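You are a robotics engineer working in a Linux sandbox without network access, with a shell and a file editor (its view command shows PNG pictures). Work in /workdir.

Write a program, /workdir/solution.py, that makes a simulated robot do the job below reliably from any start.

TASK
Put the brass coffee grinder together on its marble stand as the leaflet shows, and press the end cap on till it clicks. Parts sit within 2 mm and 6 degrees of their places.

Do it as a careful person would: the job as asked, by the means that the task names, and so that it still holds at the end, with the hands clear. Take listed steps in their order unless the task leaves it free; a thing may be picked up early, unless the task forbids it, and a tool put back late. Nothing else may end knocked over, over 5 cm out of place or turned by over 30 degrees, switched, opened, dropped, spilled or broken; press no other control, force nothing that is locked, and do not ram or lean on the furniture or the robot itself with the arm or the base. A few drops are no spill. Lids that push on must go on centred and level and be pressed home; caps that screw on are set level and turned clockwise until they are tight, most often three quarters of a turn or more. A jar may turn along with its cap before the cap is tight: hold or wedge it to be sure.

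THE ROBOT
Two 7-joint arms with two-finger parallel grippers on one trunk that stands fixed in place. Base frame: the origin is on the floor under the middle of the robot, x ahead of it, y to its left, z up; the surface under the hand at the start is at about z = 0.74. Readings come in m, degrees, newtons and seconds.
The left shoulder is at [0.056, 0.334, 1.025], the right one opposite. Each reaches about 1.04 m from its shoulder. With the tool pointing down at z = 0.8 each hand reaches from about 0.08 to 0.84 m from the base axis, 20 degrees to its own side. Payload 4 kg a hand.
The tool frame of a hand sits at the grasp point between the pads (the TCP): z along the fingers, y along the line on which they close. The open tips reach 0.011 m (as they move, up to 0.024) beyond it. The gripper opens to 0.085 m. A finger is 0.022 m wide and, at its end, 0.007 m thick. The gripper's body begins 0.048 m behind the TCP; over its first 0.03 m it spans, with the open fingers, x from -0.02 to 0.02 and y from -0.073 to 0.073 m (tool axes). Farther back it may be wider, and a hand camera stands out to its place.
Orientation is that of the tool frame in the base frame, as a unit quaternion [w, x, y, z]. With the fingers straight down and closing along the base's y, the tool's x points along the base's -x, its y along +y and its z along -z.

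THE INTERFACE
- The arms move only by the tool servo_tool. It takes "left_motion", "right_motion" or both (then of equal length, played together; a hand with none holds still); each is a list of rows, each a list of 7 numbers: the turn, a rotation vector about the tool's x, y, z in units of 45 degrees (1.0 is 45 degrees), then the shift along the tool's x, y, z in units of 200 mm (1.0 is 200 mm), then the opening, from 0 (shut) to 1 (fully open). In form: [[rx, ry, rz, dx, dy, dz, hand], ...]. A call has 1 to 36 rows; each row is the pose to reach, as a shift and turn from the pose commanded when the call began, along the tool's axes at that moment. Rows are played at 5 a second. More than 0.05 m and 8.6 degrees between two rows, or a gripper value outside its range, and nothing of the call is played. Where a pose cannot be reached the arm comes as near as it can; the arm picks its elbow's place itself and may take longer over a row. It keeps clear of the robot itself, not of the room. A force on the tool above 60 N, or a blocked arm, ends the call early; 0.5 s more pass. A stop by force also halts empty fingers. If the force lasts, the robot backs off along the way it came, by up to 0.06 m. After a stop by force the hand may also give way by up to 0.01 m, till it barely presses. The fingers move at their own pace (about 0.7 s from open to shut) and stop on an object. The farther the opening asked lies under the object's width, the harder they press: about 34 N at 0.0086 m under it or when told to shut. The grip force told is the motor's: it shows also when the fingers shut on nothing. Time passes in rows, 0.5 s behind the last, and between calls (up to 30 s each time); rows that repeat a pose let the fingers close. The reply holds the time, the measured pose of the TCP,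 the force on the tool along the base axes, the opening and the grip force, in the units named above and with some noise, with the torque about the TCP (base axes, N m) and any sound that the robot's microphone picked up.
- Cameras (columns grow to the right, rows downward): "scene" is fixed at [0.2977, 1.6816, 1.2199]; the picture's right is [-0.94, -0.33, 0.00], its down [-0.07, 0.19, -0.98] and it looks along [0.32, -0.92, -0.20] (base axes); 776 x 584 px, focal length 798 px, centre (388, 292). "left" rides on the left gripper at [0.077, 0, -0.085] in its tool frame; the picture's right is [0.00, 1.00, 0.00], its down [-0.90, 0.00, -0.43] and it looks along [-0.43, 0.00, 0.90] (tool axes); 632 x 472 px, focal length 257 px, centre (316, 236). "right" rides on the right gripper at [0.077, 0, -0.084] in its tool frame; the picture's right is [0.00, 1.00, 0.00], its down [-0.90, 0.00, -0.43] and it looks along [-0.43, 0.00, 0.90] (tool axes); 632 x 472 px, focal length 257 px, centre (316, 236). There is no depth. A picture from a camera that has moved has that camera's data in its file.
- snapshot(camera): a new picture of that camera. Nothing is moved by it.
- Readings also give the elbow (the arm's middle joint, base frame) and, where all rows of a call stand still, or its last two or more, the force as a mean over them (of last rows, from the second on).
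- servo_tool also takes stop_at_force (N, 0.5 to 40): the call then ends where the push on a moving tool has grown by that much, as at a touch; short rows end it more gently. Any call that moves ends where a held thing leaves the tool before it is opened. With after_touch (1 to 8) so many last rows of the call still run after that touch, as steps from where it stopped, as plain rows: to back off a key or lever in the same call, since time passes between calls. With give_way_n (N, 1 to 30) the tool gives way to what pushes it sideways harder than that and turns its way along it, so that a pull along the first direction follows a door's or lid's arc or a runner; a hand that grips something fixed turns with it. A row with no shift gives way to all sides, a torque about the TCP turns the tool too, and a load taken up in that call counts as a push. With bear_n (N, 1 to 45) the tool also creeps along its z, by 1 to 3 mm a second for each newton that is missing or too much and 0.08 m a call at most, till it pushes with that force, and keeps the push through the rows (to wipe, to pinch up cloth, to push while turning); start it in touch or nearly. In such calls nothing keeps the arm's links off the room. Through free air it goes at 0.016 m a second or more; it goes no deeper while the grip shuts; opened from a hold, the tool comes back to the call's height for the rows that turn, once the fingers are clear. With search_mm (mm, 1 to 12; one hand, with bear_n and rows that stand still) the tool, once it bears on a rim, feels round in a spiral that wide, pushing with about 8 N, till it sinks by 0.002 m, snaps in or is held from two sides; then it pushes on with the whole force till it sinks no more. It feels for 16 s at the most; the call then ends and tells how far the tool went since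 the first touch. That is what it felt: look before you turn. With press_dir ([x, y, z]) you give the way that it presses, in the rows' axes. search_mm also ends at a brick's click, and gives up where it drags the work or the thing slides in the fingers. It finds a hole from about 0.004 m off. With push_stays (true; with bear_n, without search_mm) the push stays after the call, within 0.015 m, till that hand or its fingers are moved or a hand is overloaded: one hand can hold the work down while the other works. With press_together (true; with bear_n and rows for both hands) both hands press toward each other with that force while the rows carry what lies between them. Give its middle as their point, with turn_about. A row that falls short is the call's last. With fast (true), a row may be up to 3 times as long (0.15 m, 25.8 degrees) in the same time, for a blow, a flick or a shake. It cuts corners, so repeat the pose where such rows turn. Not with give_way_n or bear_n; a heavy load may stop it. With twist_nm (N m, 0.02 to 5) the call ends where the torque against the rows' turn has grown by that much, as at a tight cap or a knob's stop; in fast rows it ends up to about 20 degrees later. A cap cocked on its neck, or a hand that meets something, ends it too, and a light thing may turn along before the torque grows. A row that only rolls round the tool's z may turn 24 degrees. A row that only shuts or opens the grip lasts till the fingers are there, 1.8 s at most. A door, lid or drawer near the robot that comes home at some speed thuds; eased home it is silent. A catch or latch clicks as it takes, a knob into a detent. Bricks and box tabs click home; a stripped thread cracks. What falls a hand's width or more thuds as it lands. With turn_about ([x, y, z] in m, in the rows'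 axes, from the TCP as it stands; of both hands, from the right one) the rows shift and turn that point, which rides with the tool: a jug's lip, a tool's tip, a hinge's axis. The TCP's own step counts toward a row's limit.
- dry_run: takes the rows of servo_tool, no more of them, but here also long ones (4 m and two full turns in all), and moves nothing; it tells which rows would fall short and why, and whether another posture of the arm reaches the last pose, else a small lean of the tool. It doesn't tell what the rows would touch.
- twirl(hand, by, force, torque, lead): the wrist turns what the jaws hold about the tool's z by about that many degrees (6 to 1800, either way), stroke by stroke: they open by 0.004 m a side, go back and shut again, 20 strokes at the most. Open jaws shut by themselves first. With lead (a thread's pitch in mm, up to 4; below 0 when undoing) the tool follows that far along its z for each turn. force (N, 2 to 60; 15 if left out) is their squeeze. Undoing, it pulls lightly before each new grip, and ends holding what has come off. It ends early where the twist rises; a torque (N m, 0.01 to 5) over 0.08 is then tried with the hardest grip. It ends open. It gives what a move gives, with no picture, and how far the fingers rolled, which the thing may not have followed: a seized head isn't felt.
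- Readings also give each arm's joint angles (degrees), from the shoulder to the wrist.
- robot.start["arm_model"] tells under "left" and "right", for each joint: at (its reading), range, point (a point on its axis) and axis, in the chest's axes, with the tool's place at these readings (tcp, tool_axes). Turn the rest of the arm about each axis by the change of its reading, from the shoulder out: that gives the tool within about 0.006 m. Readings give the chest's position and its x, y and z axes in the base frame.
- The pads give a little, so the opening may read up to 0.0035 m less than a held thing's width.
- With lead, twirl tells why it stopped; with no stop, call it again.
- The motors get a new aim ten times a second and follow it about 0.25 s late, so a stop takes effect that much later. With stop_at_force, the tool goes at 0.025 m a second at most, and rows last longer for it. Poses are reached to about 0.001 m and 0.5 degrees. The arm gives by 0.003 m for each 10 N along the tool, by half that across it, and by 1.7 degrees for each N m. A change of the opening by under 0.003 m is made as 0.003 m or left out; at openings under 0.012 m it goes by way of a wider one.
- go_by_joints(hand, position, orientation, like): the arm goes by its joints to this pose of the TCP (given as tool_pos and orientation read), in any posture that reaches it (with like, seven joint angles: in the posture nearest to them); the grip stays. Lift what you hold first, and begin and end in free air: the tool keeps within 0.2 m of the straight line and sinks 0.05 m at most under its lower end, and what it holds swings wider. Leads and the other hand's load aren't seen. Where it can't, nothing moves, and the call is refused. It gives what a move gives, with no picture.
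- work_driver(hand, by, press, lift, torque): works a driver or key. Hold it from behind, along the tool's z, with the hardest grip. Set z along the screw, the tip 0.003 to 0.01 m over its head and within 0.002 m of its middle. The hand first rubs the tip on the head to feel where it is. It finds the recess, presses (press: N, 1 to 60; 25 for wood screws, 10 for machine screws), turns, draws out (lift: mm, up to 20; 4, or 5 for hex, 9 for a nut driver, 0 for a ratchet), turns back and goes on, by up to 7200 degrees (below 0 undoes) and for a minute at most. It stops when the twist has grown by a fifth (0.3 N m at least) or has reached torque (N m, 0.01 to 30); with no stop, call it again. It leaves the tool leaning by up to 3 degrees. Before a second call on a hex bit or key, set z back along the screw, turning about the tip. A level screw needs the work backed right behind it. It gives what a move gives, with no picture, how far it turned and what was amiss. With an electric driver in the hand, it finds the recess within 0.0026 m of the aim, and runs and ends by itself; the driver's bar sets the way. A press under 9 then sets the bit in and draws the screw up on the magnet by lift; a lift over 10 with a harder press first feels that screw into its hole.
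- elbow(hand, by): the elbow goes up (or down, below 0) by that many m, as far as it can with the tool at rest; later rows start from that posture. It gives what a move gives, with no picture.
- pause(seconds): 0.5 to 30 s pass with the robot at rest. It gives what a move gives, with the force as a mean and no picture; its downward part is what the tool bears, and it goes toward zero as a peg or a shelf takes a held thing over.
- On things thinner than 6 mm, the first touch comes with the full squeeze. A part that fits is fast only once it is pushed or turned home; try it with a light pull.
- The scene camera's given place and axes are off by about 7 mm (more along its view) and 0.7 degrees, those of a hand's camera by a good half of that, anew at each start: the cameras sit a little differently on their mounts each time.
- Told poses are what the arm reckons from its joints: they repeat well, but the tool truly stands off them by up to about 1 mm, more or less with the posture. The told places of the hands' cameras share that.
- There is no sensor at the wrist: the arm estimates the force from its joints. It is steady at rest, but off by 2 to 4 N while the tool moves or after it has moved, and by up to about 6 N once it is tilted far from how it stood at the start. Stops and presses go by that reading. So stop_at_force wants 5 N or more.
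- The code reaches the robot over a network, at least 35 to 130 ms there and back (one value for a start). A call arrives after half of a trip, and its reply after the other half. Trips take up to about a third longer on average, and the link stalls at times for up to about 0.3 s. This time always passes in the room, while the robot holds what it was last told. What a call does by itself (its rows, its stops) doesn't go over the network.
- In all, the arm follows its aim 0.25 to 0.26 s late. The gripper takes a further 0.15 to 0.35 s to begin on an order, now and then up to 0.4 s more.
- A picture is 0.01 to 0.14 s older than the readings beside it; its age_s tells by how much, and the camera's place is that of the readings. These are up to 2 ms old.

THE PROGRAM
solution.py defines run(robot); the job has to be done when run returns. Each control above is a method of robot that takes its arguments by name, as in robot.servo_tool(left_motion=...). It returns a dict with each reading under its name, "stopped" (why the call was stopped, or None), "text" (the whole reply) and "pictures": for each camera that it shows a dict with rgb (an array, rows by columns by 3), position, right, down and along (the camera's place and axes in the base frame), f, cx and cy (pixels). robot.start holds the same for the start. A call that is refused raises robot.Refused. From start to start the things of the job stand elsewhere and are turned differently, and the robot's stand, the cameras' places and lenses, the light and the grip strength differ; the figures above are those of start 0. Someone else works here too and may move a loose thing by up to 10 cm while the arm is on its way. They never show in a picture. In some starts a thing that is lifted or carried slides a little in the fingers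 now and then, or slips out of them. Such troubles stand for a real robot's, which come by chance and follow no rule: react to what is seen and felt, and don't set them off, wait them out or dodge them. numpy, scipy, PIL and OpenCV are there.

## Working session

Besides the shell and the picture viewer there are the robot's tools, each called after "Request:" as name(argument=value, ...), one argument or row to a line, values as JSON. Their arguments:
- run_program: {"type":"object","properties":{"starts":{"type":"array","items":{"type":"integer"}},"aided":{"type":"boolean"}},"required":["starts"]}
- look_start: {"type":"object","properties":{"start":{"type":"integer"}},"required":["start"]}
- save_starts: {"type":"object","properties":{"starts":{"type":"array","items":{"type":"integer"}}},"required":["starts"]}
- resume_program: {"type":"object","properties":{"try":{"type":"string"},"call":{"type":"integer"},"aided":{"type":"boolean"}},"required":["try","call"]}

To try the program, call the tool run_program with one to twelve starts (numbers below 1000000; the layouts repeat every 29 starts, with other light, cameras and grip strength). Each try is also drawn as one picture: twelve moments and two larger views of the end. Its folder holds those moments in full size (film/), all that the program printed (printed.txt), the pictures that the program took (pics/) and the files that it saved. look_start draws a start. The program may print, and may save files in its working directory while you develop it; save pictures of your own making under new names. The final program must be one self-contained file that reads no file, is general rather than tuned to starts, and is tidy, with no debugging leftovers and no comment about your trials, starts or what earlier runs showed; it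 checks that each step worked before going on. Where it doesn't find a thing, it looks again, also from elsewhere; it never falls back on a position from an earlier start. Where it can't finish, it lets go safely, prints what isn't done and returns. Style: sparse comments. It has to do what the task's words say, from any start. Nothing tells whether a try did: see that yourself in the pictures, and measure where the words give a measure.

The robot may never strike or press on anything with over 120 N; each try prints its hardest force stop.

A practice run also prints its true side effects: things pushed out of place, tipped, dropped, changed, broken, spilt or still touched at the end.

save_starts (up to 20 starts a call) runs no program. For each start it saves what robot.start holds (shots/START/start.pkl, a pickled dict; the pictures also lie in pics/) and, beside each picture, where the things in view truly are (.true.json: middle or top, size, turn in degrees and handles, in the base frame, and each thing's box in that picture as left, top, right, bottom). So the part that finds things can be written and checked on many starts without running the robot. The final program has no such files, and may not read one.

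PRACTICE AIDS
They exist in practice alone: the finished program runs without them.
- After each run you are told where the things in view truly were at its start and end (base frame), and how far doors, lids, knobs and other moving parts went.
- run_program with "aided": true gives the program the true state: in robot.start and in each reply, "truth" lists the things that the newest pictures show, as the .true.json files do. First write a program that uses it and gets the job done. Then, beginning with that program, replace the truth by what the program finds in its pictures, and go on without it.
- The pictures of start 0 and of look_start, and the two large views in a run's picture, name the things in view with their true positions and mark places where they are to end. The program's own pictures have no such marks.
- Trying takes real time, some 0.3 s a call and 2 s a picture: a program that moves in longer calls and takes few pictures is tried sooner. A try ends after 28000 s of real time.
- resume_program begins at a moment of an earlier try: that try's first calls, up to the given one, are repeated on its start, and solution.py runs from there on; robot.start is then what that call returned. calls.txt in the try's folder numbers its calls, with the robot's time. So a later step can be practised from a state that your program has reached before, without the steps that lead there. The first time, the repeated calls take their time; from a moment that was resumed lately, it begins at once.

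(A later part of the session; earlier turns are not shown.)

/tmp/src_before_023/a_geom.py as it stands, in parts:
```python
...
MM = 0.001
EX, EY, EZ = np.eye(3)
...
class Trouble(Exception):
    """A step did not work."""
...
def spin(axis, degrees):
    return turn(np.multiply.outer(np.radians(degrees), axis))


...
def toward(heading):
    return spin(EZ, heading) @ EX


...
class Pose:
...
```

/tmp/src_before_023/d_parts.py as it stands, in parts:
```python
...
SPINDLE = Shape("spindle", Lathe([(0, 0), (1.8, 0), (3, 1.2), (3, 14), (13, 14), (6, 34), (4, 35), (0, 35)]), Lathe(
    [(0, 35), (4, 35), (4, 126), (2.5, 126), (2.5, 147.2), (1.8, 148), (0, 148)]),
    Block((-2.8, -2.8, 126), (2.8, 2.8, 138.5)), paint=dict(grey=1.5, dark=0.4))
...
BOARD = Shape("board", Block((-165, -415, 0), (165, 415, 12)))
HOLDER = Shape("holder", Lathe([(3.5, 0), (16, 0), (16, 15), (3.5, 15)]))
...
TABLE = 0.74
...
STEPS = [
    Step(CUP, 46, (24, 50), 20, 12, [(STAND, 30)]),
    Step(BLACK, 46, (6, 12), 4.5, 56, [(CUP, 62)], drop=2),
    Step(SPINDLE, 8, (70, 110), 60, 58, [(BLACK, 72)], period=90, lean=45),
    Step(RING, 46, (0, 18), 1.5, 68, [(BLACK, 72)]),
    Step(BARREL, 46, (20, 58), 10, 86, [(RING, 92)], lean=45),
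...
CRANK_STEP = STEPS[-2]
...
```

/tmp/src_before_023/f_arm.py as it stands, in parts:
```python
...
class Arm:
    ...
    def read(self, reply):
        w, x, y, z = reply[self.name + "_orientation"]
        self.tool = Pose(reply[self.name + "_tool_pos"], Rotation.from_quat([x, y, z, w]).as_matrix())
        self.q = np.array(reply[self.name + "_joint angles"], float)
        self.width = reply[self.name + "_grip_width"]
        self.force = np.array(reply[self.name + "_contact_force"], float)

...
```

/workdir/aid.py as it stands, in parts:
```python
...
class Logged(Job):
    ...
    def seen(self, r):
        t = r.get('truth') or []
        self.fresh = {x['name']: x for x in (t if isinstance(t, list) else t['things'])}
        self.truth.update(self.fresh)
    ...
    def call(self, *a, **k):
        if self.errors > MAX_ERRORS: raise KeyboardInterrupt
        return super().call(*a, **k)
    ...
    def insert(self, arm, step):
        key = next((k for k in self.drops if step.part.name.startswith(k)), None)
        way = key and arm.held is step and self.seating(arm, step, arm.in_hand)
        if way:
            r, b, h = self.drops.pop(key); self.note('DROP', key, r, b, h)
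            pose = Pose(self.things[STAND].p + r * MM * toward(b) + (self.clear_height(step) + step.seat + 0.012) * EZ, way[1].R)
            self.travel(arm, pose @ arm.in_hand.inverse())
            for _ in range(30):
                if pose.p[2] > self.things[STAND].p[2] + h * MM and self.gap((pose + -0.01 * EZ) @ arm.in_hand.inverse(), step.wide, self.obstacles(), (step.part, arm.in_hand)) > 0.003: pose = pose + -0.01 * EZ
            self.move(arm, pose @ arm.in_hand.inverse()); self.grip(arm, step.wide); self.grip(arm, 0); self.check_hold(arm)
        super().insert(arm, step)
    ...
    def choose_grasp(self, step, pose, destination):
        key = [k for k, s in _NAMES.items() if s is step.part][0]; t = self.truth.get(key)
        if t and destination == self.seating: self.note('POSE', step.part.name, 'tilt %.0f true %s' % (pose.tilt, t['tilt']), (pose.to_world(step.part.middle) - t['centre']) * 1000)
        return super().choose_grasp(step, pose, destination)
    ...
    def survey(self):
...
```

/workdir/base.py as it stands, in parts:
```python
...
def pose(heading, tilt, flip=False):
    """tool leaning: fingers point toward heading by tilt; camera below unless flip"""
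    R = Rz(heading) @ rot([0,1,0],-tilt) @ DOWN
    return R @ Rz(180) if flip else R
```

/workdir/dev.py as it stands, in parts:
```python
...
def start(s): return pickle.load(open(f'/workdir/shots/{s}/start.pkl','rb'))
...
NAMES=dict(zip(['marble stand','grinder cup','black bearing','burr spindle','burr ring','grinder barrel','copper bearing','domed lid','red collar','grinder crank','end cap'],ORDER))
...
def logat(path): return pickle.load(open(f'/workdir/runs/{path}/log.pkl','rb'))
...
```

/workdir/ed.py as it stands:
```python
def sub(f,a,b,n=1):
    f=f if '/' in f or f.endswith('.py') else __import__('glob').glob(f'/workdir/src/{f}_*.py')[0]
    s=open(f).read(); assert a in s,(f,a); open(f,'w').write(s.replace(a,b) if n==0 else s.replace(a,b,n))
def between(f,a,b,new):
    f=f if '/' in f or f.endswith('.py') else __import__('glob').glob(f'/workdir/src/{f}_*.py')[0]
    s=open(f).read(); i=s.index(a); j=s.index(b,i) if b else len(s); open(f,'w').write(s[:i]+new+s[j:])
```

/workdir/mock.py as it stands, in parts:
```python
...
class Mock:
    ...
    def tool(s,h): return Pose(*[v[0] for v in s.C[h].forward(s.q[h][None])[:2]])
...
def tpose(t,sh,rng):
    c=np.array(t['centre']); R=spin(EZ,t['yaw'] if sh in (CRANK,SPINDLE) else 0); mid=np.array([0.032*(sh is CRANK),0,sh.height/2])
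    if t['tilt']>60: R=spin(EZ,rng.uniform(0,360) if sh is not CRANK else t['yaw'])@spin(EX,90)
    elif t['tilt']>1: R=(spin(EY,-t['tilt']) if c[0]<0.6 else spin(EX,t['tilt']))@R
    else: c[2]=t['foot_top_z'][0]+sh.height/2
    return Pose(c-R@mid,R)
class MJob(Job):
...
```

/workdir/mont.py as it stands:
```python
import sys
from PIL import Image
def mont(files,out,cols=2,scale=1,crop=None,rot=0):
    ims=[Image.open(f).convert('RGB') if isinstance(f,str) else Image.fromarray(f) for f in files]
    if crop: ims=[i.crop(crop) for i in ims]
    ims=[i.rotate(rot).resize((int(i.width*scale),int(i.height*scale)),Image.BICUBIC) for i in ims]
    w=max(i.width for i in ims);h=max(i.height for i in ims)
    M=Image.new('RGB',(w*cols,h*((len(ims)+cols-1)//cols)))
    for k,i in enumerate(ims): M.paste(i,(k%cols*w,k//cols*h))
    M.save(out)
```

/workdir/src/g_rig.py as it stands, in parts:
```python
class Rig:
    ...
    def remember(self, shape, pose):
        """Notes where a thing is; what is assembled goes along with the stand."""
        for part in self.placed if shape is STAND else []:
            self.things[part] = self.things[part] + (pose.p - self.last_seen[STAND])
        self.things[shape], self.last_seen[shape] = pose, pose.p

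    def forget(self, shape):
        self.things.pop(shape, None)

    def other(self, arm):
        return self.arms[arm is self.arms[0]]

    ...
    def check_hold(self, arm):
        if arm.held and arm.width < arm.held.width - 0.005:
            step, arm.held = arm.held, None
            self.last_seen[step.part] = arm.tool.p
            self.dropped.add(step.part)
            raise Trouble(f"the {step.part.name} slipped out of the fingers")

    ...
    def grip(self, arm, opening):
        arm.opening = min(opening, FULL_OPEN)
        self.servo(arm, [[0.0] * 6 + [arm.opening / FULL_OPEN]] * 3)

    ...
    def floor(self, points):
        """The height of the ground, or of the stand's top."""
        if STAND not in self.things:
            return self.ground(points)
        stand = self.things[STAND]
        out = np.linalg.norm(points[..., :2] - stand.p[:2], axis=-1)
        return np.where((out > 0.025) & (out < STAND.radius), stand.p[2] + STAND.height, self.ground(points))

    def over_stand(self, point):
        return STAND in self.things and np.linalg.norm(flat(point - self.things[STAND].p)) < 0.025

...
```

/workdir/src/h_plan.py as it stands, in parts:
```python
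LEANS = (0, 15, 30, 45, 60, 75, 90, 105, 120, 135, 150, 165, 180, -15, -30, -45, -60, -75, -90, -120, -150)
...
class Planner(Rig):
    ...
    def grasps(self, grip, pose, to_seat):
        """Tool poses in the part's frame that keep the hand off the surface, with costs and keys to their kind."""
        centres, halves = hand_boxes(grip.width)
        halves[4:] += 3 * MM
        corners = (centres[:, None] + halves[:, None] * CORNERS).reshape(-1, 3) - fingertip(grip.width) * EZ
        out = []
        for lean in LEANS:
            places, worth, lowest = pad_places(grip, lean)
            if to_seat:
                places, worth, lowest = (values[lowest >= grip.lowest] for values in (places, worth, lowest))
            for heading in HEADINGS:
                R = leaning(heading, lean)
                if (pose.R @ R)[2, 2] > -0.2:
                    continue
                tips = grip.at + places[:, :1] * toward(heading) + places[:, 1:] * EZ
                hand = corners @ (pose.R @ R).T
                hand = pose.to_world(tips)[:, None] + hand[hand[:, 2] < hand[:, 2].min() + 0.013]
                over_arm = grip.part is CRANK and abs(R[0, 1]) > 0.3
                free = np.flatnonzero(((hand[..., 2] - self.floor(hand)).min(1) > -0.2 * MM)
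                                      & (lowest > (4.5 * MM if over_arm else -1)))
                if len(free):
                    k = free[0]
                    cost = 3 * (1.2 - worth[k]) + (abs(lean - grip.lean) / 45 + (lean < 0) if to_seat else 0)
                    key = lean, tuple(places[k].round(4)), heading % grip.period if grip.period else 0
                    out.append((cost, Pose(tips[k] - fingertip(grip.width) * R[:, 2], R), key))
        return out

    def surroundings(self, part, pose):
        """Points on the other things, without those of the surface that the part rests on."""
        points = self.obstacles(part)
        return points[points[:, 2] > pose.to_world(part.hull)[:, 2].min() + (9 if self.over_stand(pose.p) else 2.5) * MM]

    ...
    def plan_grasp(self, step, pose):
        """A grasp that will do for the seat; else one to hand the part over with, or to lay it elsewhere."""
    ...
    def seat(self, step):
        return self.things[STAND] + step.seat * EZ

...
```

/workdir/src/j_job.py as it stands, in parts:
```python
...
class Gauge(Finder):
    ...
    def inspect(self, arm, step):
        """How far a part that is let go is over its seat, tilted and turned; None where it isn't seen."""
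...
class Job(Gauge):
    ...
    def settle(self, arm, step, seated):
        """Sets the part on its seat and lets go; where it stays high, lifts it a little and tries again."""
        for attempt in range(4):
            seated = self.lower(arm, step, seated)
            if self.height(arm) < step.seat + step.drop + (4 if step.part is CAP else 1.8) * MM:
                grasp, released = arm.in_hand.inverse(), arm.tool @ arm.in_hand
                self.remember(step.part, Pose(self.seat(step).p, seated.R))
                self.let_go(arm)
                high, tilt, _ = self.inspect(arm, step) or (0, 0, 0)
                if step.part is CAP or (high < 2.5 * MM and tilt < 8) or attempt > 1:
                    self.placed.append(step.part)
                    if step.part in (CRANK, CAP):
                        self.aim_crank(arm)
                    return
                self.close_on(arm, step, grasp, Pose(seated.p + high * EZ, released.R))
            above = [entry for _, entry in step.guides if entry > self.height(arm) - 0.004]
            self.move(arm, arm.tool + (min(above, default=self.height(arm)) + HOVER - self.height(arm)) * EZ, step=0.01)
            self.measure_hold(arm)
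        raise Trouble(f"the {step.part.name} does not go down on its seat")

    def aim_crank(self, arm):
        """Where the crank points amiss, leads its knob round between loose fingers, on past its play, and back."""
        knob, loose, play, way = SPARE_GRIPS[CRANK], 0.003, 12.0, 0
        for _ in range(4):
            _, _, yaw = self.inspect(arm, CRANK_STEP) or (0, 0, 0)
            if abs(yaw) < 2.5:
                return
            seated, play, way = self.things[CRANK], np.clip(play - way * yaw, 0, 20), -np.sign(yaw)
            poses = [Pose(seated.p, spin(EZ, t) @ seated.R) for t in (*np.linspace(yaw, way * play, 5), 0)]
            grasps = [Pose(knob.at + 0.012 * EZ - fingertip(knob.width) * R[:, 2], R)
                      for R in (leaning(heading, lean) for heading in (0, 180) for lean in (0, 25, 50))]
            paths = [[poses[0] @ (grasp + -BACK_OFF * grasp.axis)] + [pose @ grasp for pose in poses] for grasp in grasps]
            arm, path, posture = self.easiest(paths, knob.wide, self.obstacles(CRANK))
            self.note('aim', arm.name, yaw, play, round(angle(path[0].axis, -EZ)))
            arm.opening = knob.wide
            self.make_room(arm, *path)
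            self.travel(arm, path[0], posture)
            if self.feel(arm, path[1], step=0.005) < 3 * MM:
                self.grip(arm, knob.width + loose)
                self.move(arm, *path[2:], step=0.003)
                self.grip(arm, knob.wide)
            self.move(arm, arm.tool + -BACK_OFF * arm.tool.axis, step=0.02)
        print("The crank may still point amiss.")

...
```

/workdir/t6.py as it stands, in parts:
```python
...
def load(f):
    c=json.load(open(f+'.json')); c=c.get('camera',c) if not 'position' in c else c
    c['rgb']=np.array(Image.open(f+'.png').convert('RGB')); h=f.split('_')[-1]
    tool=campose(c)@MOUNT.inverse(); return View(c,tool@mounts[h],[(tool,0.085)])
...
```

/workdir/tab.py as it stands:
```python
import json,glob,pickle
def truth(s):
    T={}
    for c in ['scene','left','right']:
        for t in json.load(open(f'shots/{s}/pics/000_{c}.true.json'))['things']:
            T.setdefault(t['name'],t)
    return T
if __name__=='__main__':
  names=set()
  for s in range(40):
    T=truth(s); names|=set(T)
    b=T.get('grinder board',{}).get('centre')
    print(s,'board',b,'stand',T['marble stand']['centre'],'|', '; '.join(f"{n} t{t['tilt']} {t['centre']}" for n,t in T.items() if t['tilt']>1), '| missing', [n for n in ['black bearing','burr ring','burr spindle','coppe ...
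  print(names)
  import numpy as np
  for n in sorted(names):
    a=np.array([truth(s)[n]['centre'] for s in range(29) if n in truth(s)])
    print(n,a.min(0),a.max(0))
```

View /workdir/runs/024_start10/film.png

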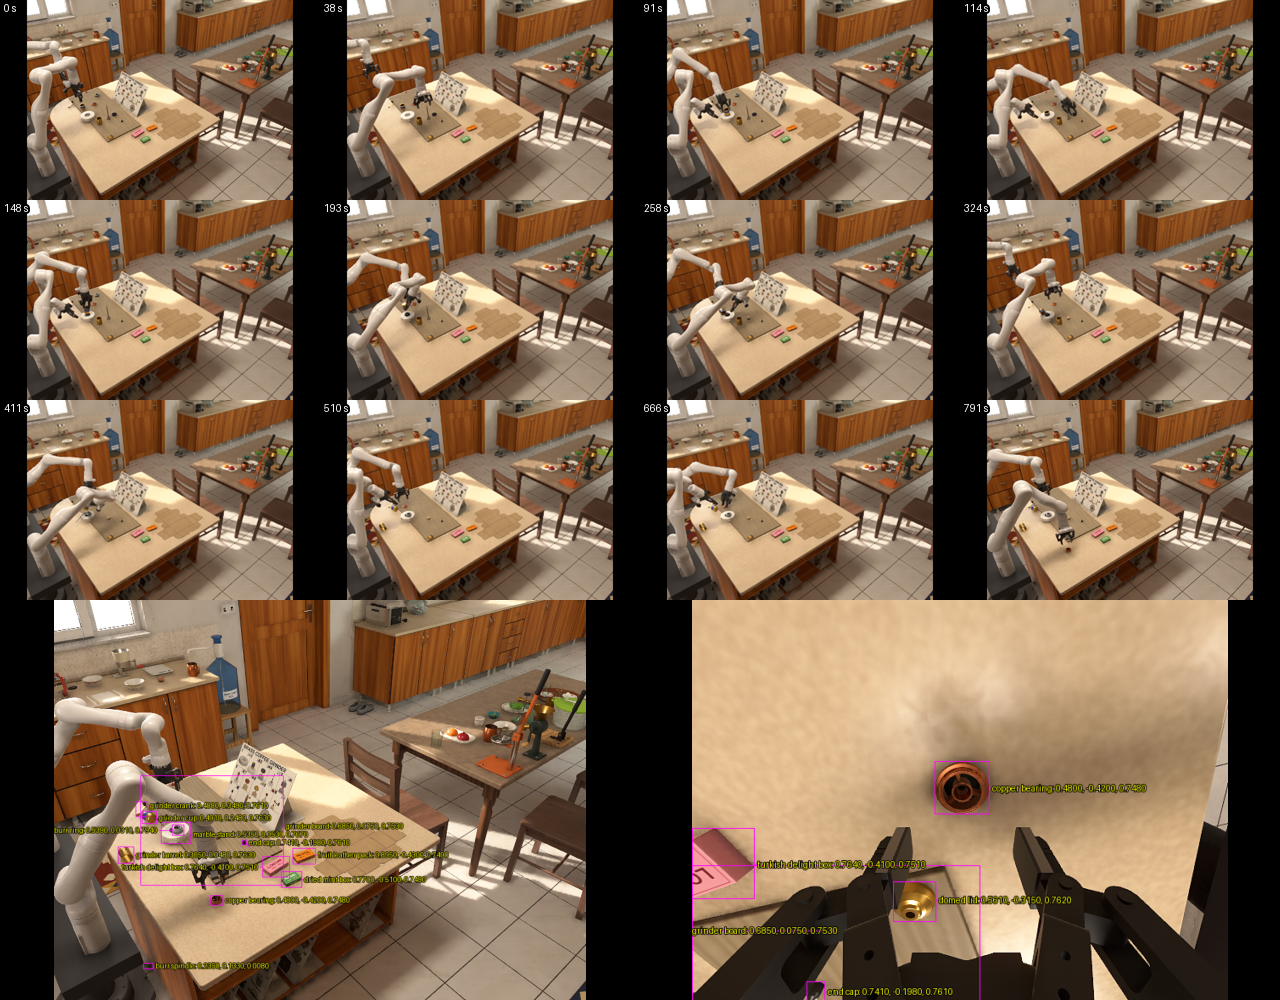

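```bash
cd /workdir && export OMP_NUM_THREADS=1 && python - <<'E'
from dev import *
import re
L=logat('024_start10')
for l in L:
    if 74<l['n']<112 and 'grinder cup' in l['truth']: print(l['n'],l['tag'][-1],l['truth']['grinder cup']['centre'],l['truth']['grinder cup']['tilt'])
R={}
for p in sorted(glob.glob('runs/01[78]_*/notes.txt')+glob.glob('runs/02[0-4]_*/notes.txt')):
    if '024_start10' in p: continue
    for a,b,c in re.findall(r'inspect (\d) (\S+) .*\n.*TRUE (\w+ \w+)',open(p).read()): R.setdefault(c,[]).append((float(b),int(a),p[5:-10]))
for k,v in R.items(): print(k,len(v),sorted(v)[:4],np.median([x[0] for x in v]))
E
for s in 15 18; do grep -B7 -A4 "did not close" runs/024_start$s/notes.txt | cut -c1-170; done; grep -c "did not close" runs/021_*/notes.txt | tr '\n' ' '
```

```text
75 overview [0.539, 0.052, 0.794] 15
78 confirm [0.539, 0.052, 0.794] 15
86 measure_hold [0.539, 0.051, 0.833] 17
89 measure_hold [0.515, -0.026, 1.097] 84
95 hand_over [0.515, -0.026, 1.097] 83
101 measure_hold [0.517, -0.028, 1.09] 74
105 measure_hold [0.533, 0.054, 0.877] 176
110 compare [0.534, 0.054, 0.858] 177
111 compare [0.534, 0.054, 0.858] 177
grinder cup 48 [(0.56, 2, '018_start1'), (0.56, 2, '018_start18'), (0.56, 2, '021_start129'), (0.56, 2, '021_start133')] 0.6
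black bearing 46 [(0.45, 2, '018_start0'), (0.45, 2, '021_start135'), (0.46, 2, '018_start18'), (0.46, 2, '020_start0')] 0.53
burr spindle 44 [(0.51, 2, '021_start130'), (0.52, 2, '022_start18'), (0.54, 2, '021_start127'), (0.54, 2, '022_start15')] 0.59
burr ring 42 [(0.48, 2, '017_start16'), (0.48, 2, '021_start138'), (0.49, 2, '020_start20'), (0.5, 2, '017_start21')] 0.54
grinder barrel 41 [(0.52, 2, '021_start141'), (0.55, 2, '020_start15'), (0.55, 2, '021_start130'), (0.56, 2, '017_start4')] 0.6
copper bearing 39 [(0.4, 2, '020_start7'), (0.4, 2, '021_start135'), (0.42, 2, '017_start16'), (0.43, 2, '017_start21')] 0.45
domed lid 37 [(0.42, 2, '018_start1'), (0.42, 2, '021_start126'), (0.44, 2, '022_start5'), (0.49, 2, '021_start127')] 0.53
red collar 39 [(0.44, 2, '020_start7'), (0.45, 2, '021_start135'), (0.45, 2, '021_start140'), (0.46, 2, '020_start15')] 0.49
grinder crank 124 [(0.43, 2, '022_start20'), (0.44, 2, '022_start20'), (0.45, 2, '022_start20'), (0.45, 2, '024_start15')] 0.55
end cap 36 [(0.43, 2, '021_start128'), (0.48, 2, '021_start130'), (0.49, 2, '020_start0'), (0.5, 2, '021_start125')] 0.57
[538 613s]   inspect 2 0.46 [-0.4 -0.2 -0.4] 4.1 -89.4
[538 613s] TRUE grinder crank [  0. -33.] z -6 tilt 5 yaw -89.0
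[538 613s] ===== end cap
[538 613s] POSE end cap tilt 0 true 0 [ 0.8 -0.6 -0. ]
[538 613s] plan end cap right True 0 [   3.   63.  -25.   41.   23.   79. -139.]
[543 621s] confirm end cap 0.99 [-0.3 -0.  -0. ] 0
[546 626s] grasp 0.0001472618038232157 0.0
[548 630s] TROUBLE the fingers did not close on the end cap
[548 630s] POSE end cap tilt 0 true 0 [-53.6   2.4  -0. ]
[548 630s] plan end cap right True 0 [  3.  63. -25.  42.  23.  79. -94.]
[550 633s] confirm end cap 0.04 [4.2 4.1 0. ] 0
[550 633s] search end cap [(1.02, [777, -213, 761])]
[493 544s]   inspect 2 0.56 [ 0.3 -0.1 -1. ] 2.5 -87.6
[493 544s] TRUE grinder crank [  1. -34.] z -4 tilt 2 yaw -87.0
[493 544s] ===== end cap
[493 544s] POSE end cap tilt 0 true 0 [ 0.5 -0.4  0. ]
[493 544s] plan end cap right True 0 [ -16.   67.  -25.   32.   23.   83. -102.]
[496 550s] confirm end cap 0.88 [-0.4 -0.4 -0. ] 0
[499 555s] grasp 0.0007205632278666696 0.0
[501 558s] TROUBLE the fingers did not close on the end cap
[501 558s] POSE end cap tilt 0 true 0 [-82.9 -29.8  -0. ]
[501 558s] plan end cap right True 0 [-16.  67. -25.  33.  23.  83. -57.]
[503 562s] confirm end cap 0.08 [-0.7 -4.1 -0. ] 0
[503 562s] search end cap [(0.99, [823, -428, 761])]
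runs/021_start125/notes.txt:0 runs/021_start126/notes.txt:0 runs/021_start127/notes.txt:0 runs/021_start128/notes.txt:1 runs/021_start129/notes.txt:0 runs/021_start130/notes.txt:0 runs/021_start133/notes.txt:0 runs/021_start135/notes.txt:0 runs/021_start138/notes.txt:0 runs/021_start139/notes.txt:0 runs/021_start140/notes.txt:0 runs/021_start141/notes.txt:0 
```

```bash
cd /workdir && export OMP_NUM_THREADS=1 && cat > e2.py <<'E'
from ed import *
sub('h',"+ (9 if self.over_stand(pose.p) else 2.5) * MM]","+ 2.5 * MM]")
sub('h','''        out = []
        for lean in LEANS:''','''        stack_top = self.seat(grip).p[2] + grip.band[0] + 3 * MM if to_seat and self.over_stand(pose.p) else 0
        out = []
        for lean in LEANS:''')
sub('h','''                free = np.flatnonzero(((hand[..., 2] - self.floor(hand)).min(1) > -0.2 * MM)
                                      & (lowest > (4.5 * MM if over_arm else -1)))
''','''                room = (hand[..., 2] - np.maximum(stack_top, self.floor(hand))).min(1)
                free = np.flatnonzero((room > -0.2 * MM) & (lowest > (4.5 * MM if over_arm else -1)))
''')
sub('j','''                high, tilt, _ = self.inspect(arm, step) or (0, 0, 0)
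''','''                high, tilt, _ = self.inspect(arm, step)
''')
sub('j','''            _, _, yaw = self.inspect(arm, CRANK_STEP) or (0, 0, 0)
''','''            _, _, yaw = self.inspect(arm, CRANK_STEP)
''')
E
python e2.py; grep -n "def inspect" -A20 src/j_job.py | tail -6; cat mock.py | head -80
```

```text
121-        score = max(support(views, part, pose, others), default=0)
122-        self.note('  inspect', len(views), round(score, 2), (pose.p - seated.p) * 1000, round(pose.tilt, 1), round(bearing(pose.R[:, 0]), 1))
123-        if score > 0.28:
124-            return pose.p[2] - seated.p[2], pose.tilt, wrap(bearing(pose.R[:, 0]) - bearing(seated.R[:, 0]))
125-        return None
126-
"""kinematics-only stand-in for the robot, to test the planning"""
from dev import *
from tab import truth
import traceback
class Mock:
    class Refused(Exception): pass
    def __init__(s,st):
        s.start=st; s.C={h:Chain(st,h) for h in ('left','right')}; s.q={h:np.array(st[h+'_joint angles']) for h in s.C}
        s.w={h:0.085 for h in s.C}; s.t=0; s.n=0; s.job=None; s.near=1; s.out=[]
    def tool(s,h): return Pose(*[v[0] for v in s.C[h].forward(s.q[h][None])[:2]])
    def reply(s,**k):
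        r=dict(stopped=None,text='',clock=s.t,**k); s.n+=1
        for h in s.C:
            T=s.tool(h); x,y,z,w=Rotation.from_matrix(T.R).as_quat()
            r.update({h+'_tool_pos':T.p,h+'_orientation':[w,x,y,z],h+'_joint angles':s.q[h],h+'_grip_width':s.w[h],h+'_contact_force':[0,0,0]})
        a,b=s.job.arms; d=np.linalg.norm(a.links(s.q['left']).reshape(-1,1,3)-b.links(s.q['right']).reshape(-1,3),axis=2).min(); s.near=min(s.near,d)
        return r
    def servo_tool(s,**k):
        h='left' if 'left_motion' in k else 'right'; rows=np.array(k[h+'_motion']); assert len(rows)<=36
        T=s.tool(h); s.t+=0.2*len(rows)+0.5; extra={}
        for r in rows:
            g=T@Pose(r[3:6]*0.2,turn(np.radians(r[:3]*45))); q,ok=s.C[h].refine(g.p[None],g.R[None],s.q[h][None],60)
            if not ok[0] or (q[0]<s.C[h].limits[:,0]).any() or (q[0]>s.C[h].limits[:,1]).any(): extra={h+' hand out of reach':1}; break
            s.q[h]=q[0]
        s.w[h]=max(rows[-1,6]*0.085,s.job.want if rows[-1,6]==0 else 0)
        return s.reply(**extra)
    def go_by_joints(s,hand,position,orientation,like):
        s.t+=1.5+np.abs(np.array(like)-s.q[hand]).max()/20; s.q[hand]=np.array(like); return s.reply()
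    def dry_run(s,**k): return dict(text='')
    def pause(s,seconds): s.t+=seconds; return s.reply()
def tpose(t,sh,rng):
    c=np.array(t['centre']); R=spin(EZ,t['yaw'] if sh in (CRANK,SPINDLE) else 0); mid=np.array([0.032*(sh is CRANK),0,sh.height/2])
    if t['tilt']>60: R=spin(EZ,rng.uniform(0,360) if sh is not CRANK else t['yaw'])@spin(EX,90)
    elif t['tilt']>1: R=(spin(EY,-t['tilt']) if c[0]<0.6 else spin(EX,t['tilt']))@R
    else: c[2]=t['foot_top_z'][0]+sh.height/2
    return Pose(c-R@mid,R)
class MJob(Job):
    want=0; verbose=False
    def note(s,*a):
        if a[0]=='plan': s.robot.out.append(f"{a[1][:4]}:{a[2][0]}{'' if a[3] else '*'}{a[4]:.0f}{'^' if a[5][6]>60 else ''}")
        if a[0]=='handover': s.robot.out.append(f'H{a[2]}')
        if s.verbose: print(f'[{s.robot.t:.0f}]',*a)
    def survey(s):
        for a in s.arms: s.park(a)
        for k,v in s.real.items(): s.remember(k,v)
    def locate(s,sh):
        return s.things.setdefault(sh,s.real[sh])
    def confirm(s,sh,arm): return s.things[sh]
    def measure_hold(s,arm): pass
    def tell_bearing_side(s,*a): pass
    def look(s,arm): return None
    def fit_held(s,arm,*a,**k): return arm.tool@arm.in_hand,1
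    def compare(s,arm,step,guide,entry):
        if len(s.watchers(arm,step))<2: s.robot.out.append('NOWATCH')
        return s.seat(step).p
    def inspect(s,arm,step): return None
    def close_on(s,arm,step,*a): s.want=step.width-MM; super().close_on(arm,step,*a)
    def push(s,arm,depth): s.clicked=True
    def park(s,arm): s.robot.out.append('P'+arm.name[0]); super().park(arm)
    def drag_stand(s,a,b): s.robot.out.append('drag%.0f'%((b-a.p)[0]*1000)); super().drag_stand(a,b)
def trial(n,seed=0,shuffle=0,verbose=False,tweak=None):
    rng=np.random.default_rng(seed*100+n); T=truth(n); R=Mock(start(n)); J=MJob(R); R.job=J; J.verbose=verbose
    J.real={sh:tpose(T[k],sh,rng) for k,sh in NAMES.items()}
    sp=J.real[SPINDLE].p; J.real[BOARD]=Pose([sp[0]+0.015,sp[1]+0.16,TABLE]); J.real[HOLDER]=Pose([sp[0],sp[1],0.752])
    for sh in rng.choice([s for s in ORDER if s not in (SPINDLE,STAND)],shuffle,replace=False):
        J.things=J.real
        for _ in range(50):
            p=J.real[sh]+toward(rng.uniform(0,360))*rng.uniform(0.04,0.1)
            if p.tilt>1: break
            h=p.to_world(sh.hull); fl=J.floor(h)
            if fl.min()==fl.max() and np.linalg.norm(J.obstacles(sh,BOARD)[::3,None,:2]-h[::9,:2],axis=2).min()>0.02:
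                p.p[2]=fl[0]; J.real[sh]=p; break
        J.things={}
    if tweak: tweak(J,rng)
    t=time.time(); ok=True
    try: J.work()
    except Trouble as e: ok=False; R.out.append('FAIL '+str(e))
    print(n,'OK  ' if ok else 'FAIL',f'{R.t:.0f}s {R.n}c cpu {time.time()-t:.0f} near {R.near:.2f}',' '.join(R.out),flush=True)
if __name__=='__main__':
    for n in map(int,sys.argv[3:]): trial(n,int(sys.argv[1]),int(sys.argv[2]))
```

```bash
cd /workdir && export OMP_NUM_THREADS=1 && cat > e2.py <<'E'
from ed import *
sub('j','''                high, tilt, _ = self.inspect(arm, step)
''','''                seen = self.inspect(arm, step)
                if seen is None:
                    self.lose(step.part, seated.p)
                    raise Trouble(f"the {step.part.name} is not to be seen on its seat")
                high, tilt, _ = seen
''')
sub('j','''            _, _, yaw = self.inspect(arm, CRANK_STEP)
''','''            seen = self.inspect(arm, CRANK_STEP)
            if seen is None:
                break
            yaw = seen[2]
''')
sub('g','''    def other(self, arm):''','''    def lose(self, shape, near):
        self.forget(shape)
        self.dropped.add(shape)
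        self.last_seen[shape] = near

    def other(self, arm):''')
sub('g','''            step, arm.held = arm.held, None
            self.last_seen[step.part] = arm.tool.p
            self.dropped.add(step.part)
            raise Trouble(f"the {step.part.name} slipped out of the fingers")''','''            part, arm.held = arm.held.part, None
            self.lose(part, (arm.tool @ arm.in_hand).p)
            raise Trouble(f"the {part.name} slipped out of the fingers")''')
sub('mock.py',"def inspect(s,arm,step): return None","def inspect(s,arm,step): return 0,0,0")
# a gentler forced drop: the fingers only open
sub('aid.py',"self.grip(arm, step.wide); self.grip(arm, 0); self.check_hold(arm)","self.grip(arm, step.width + 0.012); self.call('pause', seconds=1.0); arm.width = 0; self.check_hold(arm)")
E
python e2.py; cat > t43.py <<'E'
from mock import *
rng=np.random.default_rng(0)
for n in (10,1,5):
  T=truth(n); R=Mock(start(n)); J=MJob(R); R.job=J
  J.real={sh:tpose(T[k],sh,rng) for k,sh in NAMES.items()}
  sp=J.real[SPINDLE].p; J.real[BOARD]=Pose([sp[0]+0.015,sp[1]+0.16,TABLE]); J.real[HOLDER]=Pose([sp[0],sp[1],0.752]); J.survey()
  out=[]
  for step in STEPS:
    res=''
    for tilt,dz in ((0,0),(0,4),(6,2),(12,3),(12,3),(14,6)):
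        h=rng.uniform(0,360); pose=Pose(J.seat(step).p+dz*MM*EZ+toward(h+90)*tilt*0.25*MM,spin(toward(h),tilt)@spin(EZ,-90)); J.things[step.part]=pose
        res+='Y' if J.choose_grasp(step,pose,J.seating) else 'p' if J.plan_grasp(step,pose) else '-'
    out.append(f'{step.part.name[:5]} {res}'); J.remember(step.part,Pose(J.seat(step).p,spin(EZ,-90))); J.placed.append(step.part)
  print(n,*out)
E
python t43.py
```

```text
10 cup YYYYYY black YYYYYY spind YYYYYY burr  YYYYYY barre YYYYYY coppe YYYYYY lid pYYYYY red c YYYYYY crank YYYYYY end c YYYYYY
1 cup YYYYYY black YYYYYY spind YYYYYY burr  YYYYYY barre YYYYYY coppe YYYYYY lid pYYYYY red c YYYYYY crank YYYYYY end c YYYYYY
5 cup YYYYYY black YYYYYY spind YYYYYY burr  YYYYYY barre YYYYYY coppe YYYYYY lid pYYYYY red c YYYYYY crank YYYYYY end c YYYYYY
```

```bash
cd /workdir && export OMP_NUM_THREADS=1 && ls -d runs/*start80* shots/80 2>/dev/null; python - <<'E'
from dev import *
from PIL import Image
import os
for p in glob.glob('runs/*start80*'):
    L=logat(p[5:]); print(p,len(L),[(l['arm'],int(cv2.imdecode(l['png'],1).mean())) for l in L][:12])
    ims=[cv2.resize(cv2.imdecode(l['png'],1),(316,236)) for l in L[:8]]
    while len(ims)<8: ims.append(ims[0]*0)
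    Image.fromarray(np.vstack([np.hstack(ims[:4]),np.hstack(ims[4:])])).save('pics/m44.png')
out=[]
for d in sorted(glob.glob('shots/*')):
    s=start(d.split('/')[1]); out.append((max((s['pictures'][c]['rgb']>250).all(2).mean() for c in ('left','right')),d))
print(len(out),[(round(a,2),b) for a,b in sorted(out)[-6:]])
out=[]
for p in glob.glob('runs/*/log.pkl'):
    L=pickle.load(open(p,'rb'))
    if len(L)>6: out.append((max((cv2.imdecode(l['png'],1)>250).all(2).mean() for l in L[:7]),p[5:-8]))
print(len(out),len({b.split('_')[1] for a,b in out}),[(round(float(a),2),b) for a,b in sorted(out)[-8:]])
E
```

```text
runs/014_start80
shots/80
runs/014_start80 7 [('left', 146), ('left', 157), ('left', 167), ('right', 249), ('right', 252), ('right', 253), ('right', 252)]
43 [(np.float64(0.04), 'shots/12'), (np.float64(0.04), 'shots/7'), (np.float64(0.05), 'shots/30'), (np.float64(0.05), 'shots/35'), (np.float64(0.05), 'shots/51'), (np.float64(0.95), 'shots/80')]
88 54 [(0.08, '023_start1'), (0.08, '022_start1'), (0.08, '020_start1'), (0.08, '018_start1'), (0.11, '021_start138'), (0.12, '014_start68'), (0.15, '021_start133'), (0.93, '014_start80')]
```

View /workdir/pics/m44.png

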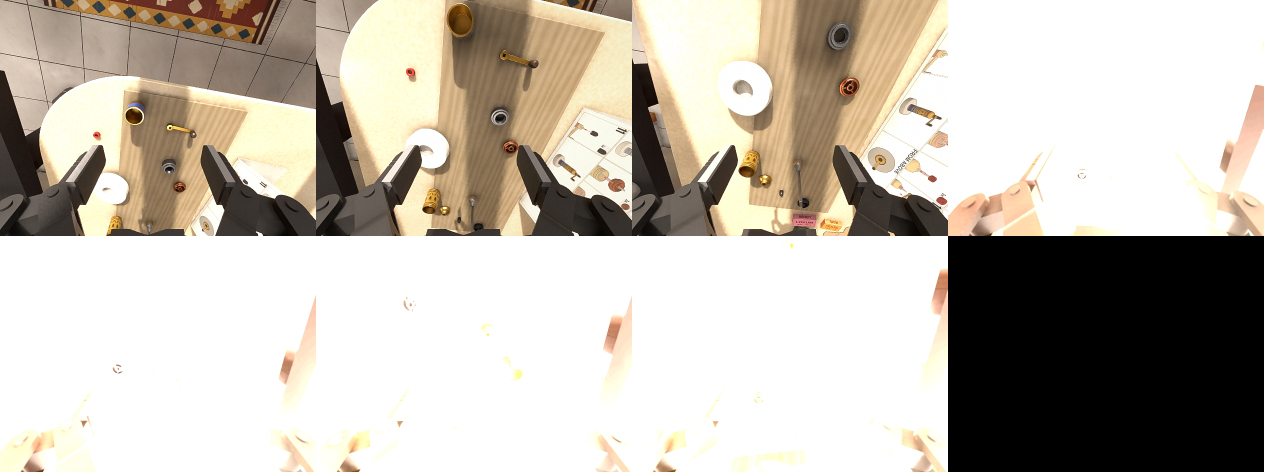

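Request:
save_starts(
  starts=[2000,2001,2002,2003,2004,2005,2006,2007,2008,2009,2010,2011,2012,2013,2014,2015,2016,2017,2018,2019],
)

```text
shots/2000: start.pkl, pics/000_scene.true.json, pics/000_right.true.json, pics/000_left.true.json
shots/2001: start.pkl, pics/000_scene.true.json, pics/000_right.true.json, pics/000_left.true.json
shots/2002: start.pkl, pics/000_scene.true.json, pics/000_right.true.json, pics/000_left.true.json
shots/2003: start.pkl, pics/000_scene.true.json, pics/000_right.true.json, pics/000_left.true.json
shots/2004: start.pkl, pics/000_scene.true.json, pics/000_right.true.json, pics/000_left.true.json
shots/2005: start.pkl, pics/000_scene.true.json, pics/000_right.true.json, pics/000_left.true.json
shots/2006: start.pkl, pics/000_scene.true.json, pics/000_right.true.json, pics/000_left.true.json
shots/2007: start.pkl, pics/000_scene.true.json, pics/000_right.true.json, pics/000_left.true.json
shots/2008: start.pkl, pics/000_scene.true.json, pics/000_right.true.json, pics/000_left.true.json
shots/2009: start.pkl, pics/000_scene.true.json, pics/000_right.true.json, pics/000_left.true.json
shots/2010: start.pkl, pics/000_scene.true.json, pics/000_right.true.json, pics/000_left.true.json
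shots/2011: start.pkl, pics/000_scene.true.json, pics/000_right.true.json, pics/000_left.true.json
shots/2012: start.pkl, pics/000_scene.true.json, pics/000_right.true.json, pics/000_left.true.json
shots/2013: start.pkl, pics/000_scene.true.json, pics/000_right.true.json, pics/000_left.true.json
shots/2014: start.pkl, pics/000_scene.true.json, pics/000_right.true.json, pics/000_left.true.json
shots/2015: start.pkl, pics/000_scene.true.json, pics/000_right.true.json, pics/000_left.true.json
shots/2016: start.pkl, pics/000_scene.true.json, pics/000_right.true.json, pics/000_left.true.json
shots/2017: start.pkl, pics/000_scene.true.json, pics/000_right.true.json, pics/000_left.true.json
shots/2018: start.pkl, pics/000_scene.true.json, pics/000_right.true.json, pics/000_left.true.json
shots/2019: start.pkl, pics/000_scene.true.json, pics/000_right.true.json, pics/000_left.true.json
```

Request:
save_starts(
  starts=[2020,2021,2022,2023,2024,2025,2026,2027,2028,2029,2030,2031,2032,2033,2034,2035,2036,2037,2038,2039],
)

```text
shots/2020: start.pkl, pics/000_scene.true.json, pics/000_right.true.json, pics/000_left.true.json
shots/2021: start.pkl, pics/000_scene.true.json, pics/000_right.true.json, pics/000_left.true.json
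shots/2022: start.pkl, pics/000_scene.true.json, pics/000_right.true.json, pics/000_left.true.json
shots/2023: start.pkl, pics/000_scene.true.json, pics/000_right.true.json, pics/000_left.true.json
shots/2024: start.pkl, pics/000_scene.true.json, pics/000_right.true.json, pics/000_left.true.json
shots/2025: start.pkl, pics/000_scene.true.json, pics/000_right.true.json, pics/000_left.true.json
shots/2026: start.pkl, pics/000_scene.true.json, pics/000_right.true.json, pics/000_left.true.json
shots/2027: start.pkl, pics/000_scene.true.json, pics/000_right.true.json, pics/000_left.true.json
shots/2028: start.pkl, pics/000_scene.true.json, pics/000_right.true.json, pics/000_left.true.json
shots/2029: start.pkl, pics/000_scene.true.json, pics/000_right.true.json, pics/000_left.true.json
shots/2030: start.pkl, pics/000_scene.true.json, pics/000_right.true.json, pics/000_left.true.json
shots/2031: start.pkl, pics/000_scene.true.json, pics/000_right.true.json, pics/000_left.true.json
shots/2032: start.pkl, pics/000_scene.true.json, pics/000_right.true.json, pics/000_left.true.json
shots/2033: start.pkl, pics/000_scene.true.json, pics/000_right.true.json, pics/000_left.true.json
shots/2034: start.pkl, pics/000_scene.true.json, pics/000_right.true.json, pics/000_left.true.json
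shots/2035: start.pkl, pics/000_scene.true.json, pics/000_right.true.json, pics/000_left.true.json
shots/2036: start.pkl, pics/000_scene.true.json, pics/000_right.true.json, pics/000_left.true.json
shots/2037: start.pkl, pics/000_scene.true.json, pics/000_right.true.json, pics/000_left.true.json
shots/2038: start.pkl, pics/000_scene.true.json, pics/000_right.true.json, pics/000_left.true.json
shots/2039: start.pkl, pics/000_scene.true.json, pics/000_right.true.json, pics/000_left.true.json
```

Request:
save_starts(
  starts=[2040,2041,2042,2043,2044,2045,2046,2047,2048,2049,2050,2051,2052,2053,2054,2055,2056,2057,2058,2059],
)

```text
shots/2040: start.pkl, pics/000_scene.true.json, pics/000_right.true.json, pics/000_left.true.json
shots/2041: start.pkl, pics/000_scene.true.json, pics/000_right.true.json, pics/000_left.true.json
shots/2042: start.pkl, pics/000_scene.true.json, pics/000_right.true.json, pics/000_left.true.json
shots/2043: start.pkl, pics/000_scene.true.json, pics/000_right.true.json, pics/000_left.true.json
shots/2044: start.pkl, pics/000_scene.true.json, pics/000_right.true.json, pics/000_left.true.json
shots/2045: start.pkl, pics/000_scene.true.json, pics/000_right.true.json, pics/000_left.true.json
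shots/2046: start.pkl, pics/000_scene.true.json, pics/000_right.true.json, pics/000_left.true.json
shots/2047: start.pkl, pics/000_scene.true.json, pics/000_right.true.json, pics/000_left.true.json
shots/2048: start.pkl, pics/000_scene.true.json, pics/000_right.true.json, pics/000_left.true.json
shots/2049: start.pkl, pics/000_scene.true.json, pics/000_right.true.json, pics/000_left.true.json
shots/2050: start.pkl, pics/000_scene.true.json, pics/000_right.true.json, pics/000_left.true.json
shots/2051: start.pkl, pics/000_scene.true.json, pics/000_right.true.json, pics/000_left.true.json
shots/2052: start.pkl, pics/000_scene.true.json, pics/000_right.true.json, pics/000_left.true.json
shots/2053: start.pkl, pics/000_scene.true.json, pics/000_right.true.json, pics/000_left.true.json
shots/2054: start.pkl, pics/000_scene.true.json, pics/000_right.true.json, pics/000_left.true.json
shots/2055: start.pkl, pics/000_scene.true.json, pics/000_right.true.json, pics/000_left.true.json
shots/2056: start.pkl, pics/000_scene.true.json, pics/000_right.true.json, pics/000_left.true.json
shots/2057: start.pkl, pics/000_scene.true.json, pics/000_right.true.json, pics/000_left.true.json
shots/2058: start.pkl, pics/000_scene.true.json, pics/000_right.true.json, pics/000_left.true.json
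shots/2059: start.pkl, pics/000_scene.true.json, pics/000_right.true.json, pics/000_left.true.json
```

```bash
cd /workdir && export OMP_NUM_THREADS=1 && python - <<'E'
from dev import *
out=[]
for d in sorted(glob.glob('shots/*')):
    s=start(d.split('/')[1])
    for c in ('left','right'): out.append((round(float(s['pictures'][c]['rgb'].mean())),d[6:],c))
out.sort(); print(len(out),out[:5],out[-6:])
E
```

```text
206 [(87, '2052', 'left'), (94, '0', 'left'), (95, '36', 'left'), (100, '2035', 'left'), (100, '2047', 'right')] [(171, '31', 'right'), (172, '8', 'right'), (174, '20', 'right'), (177, '18', 'right'), (214, '2009', 'right'), (253, '80', 'right')]
```

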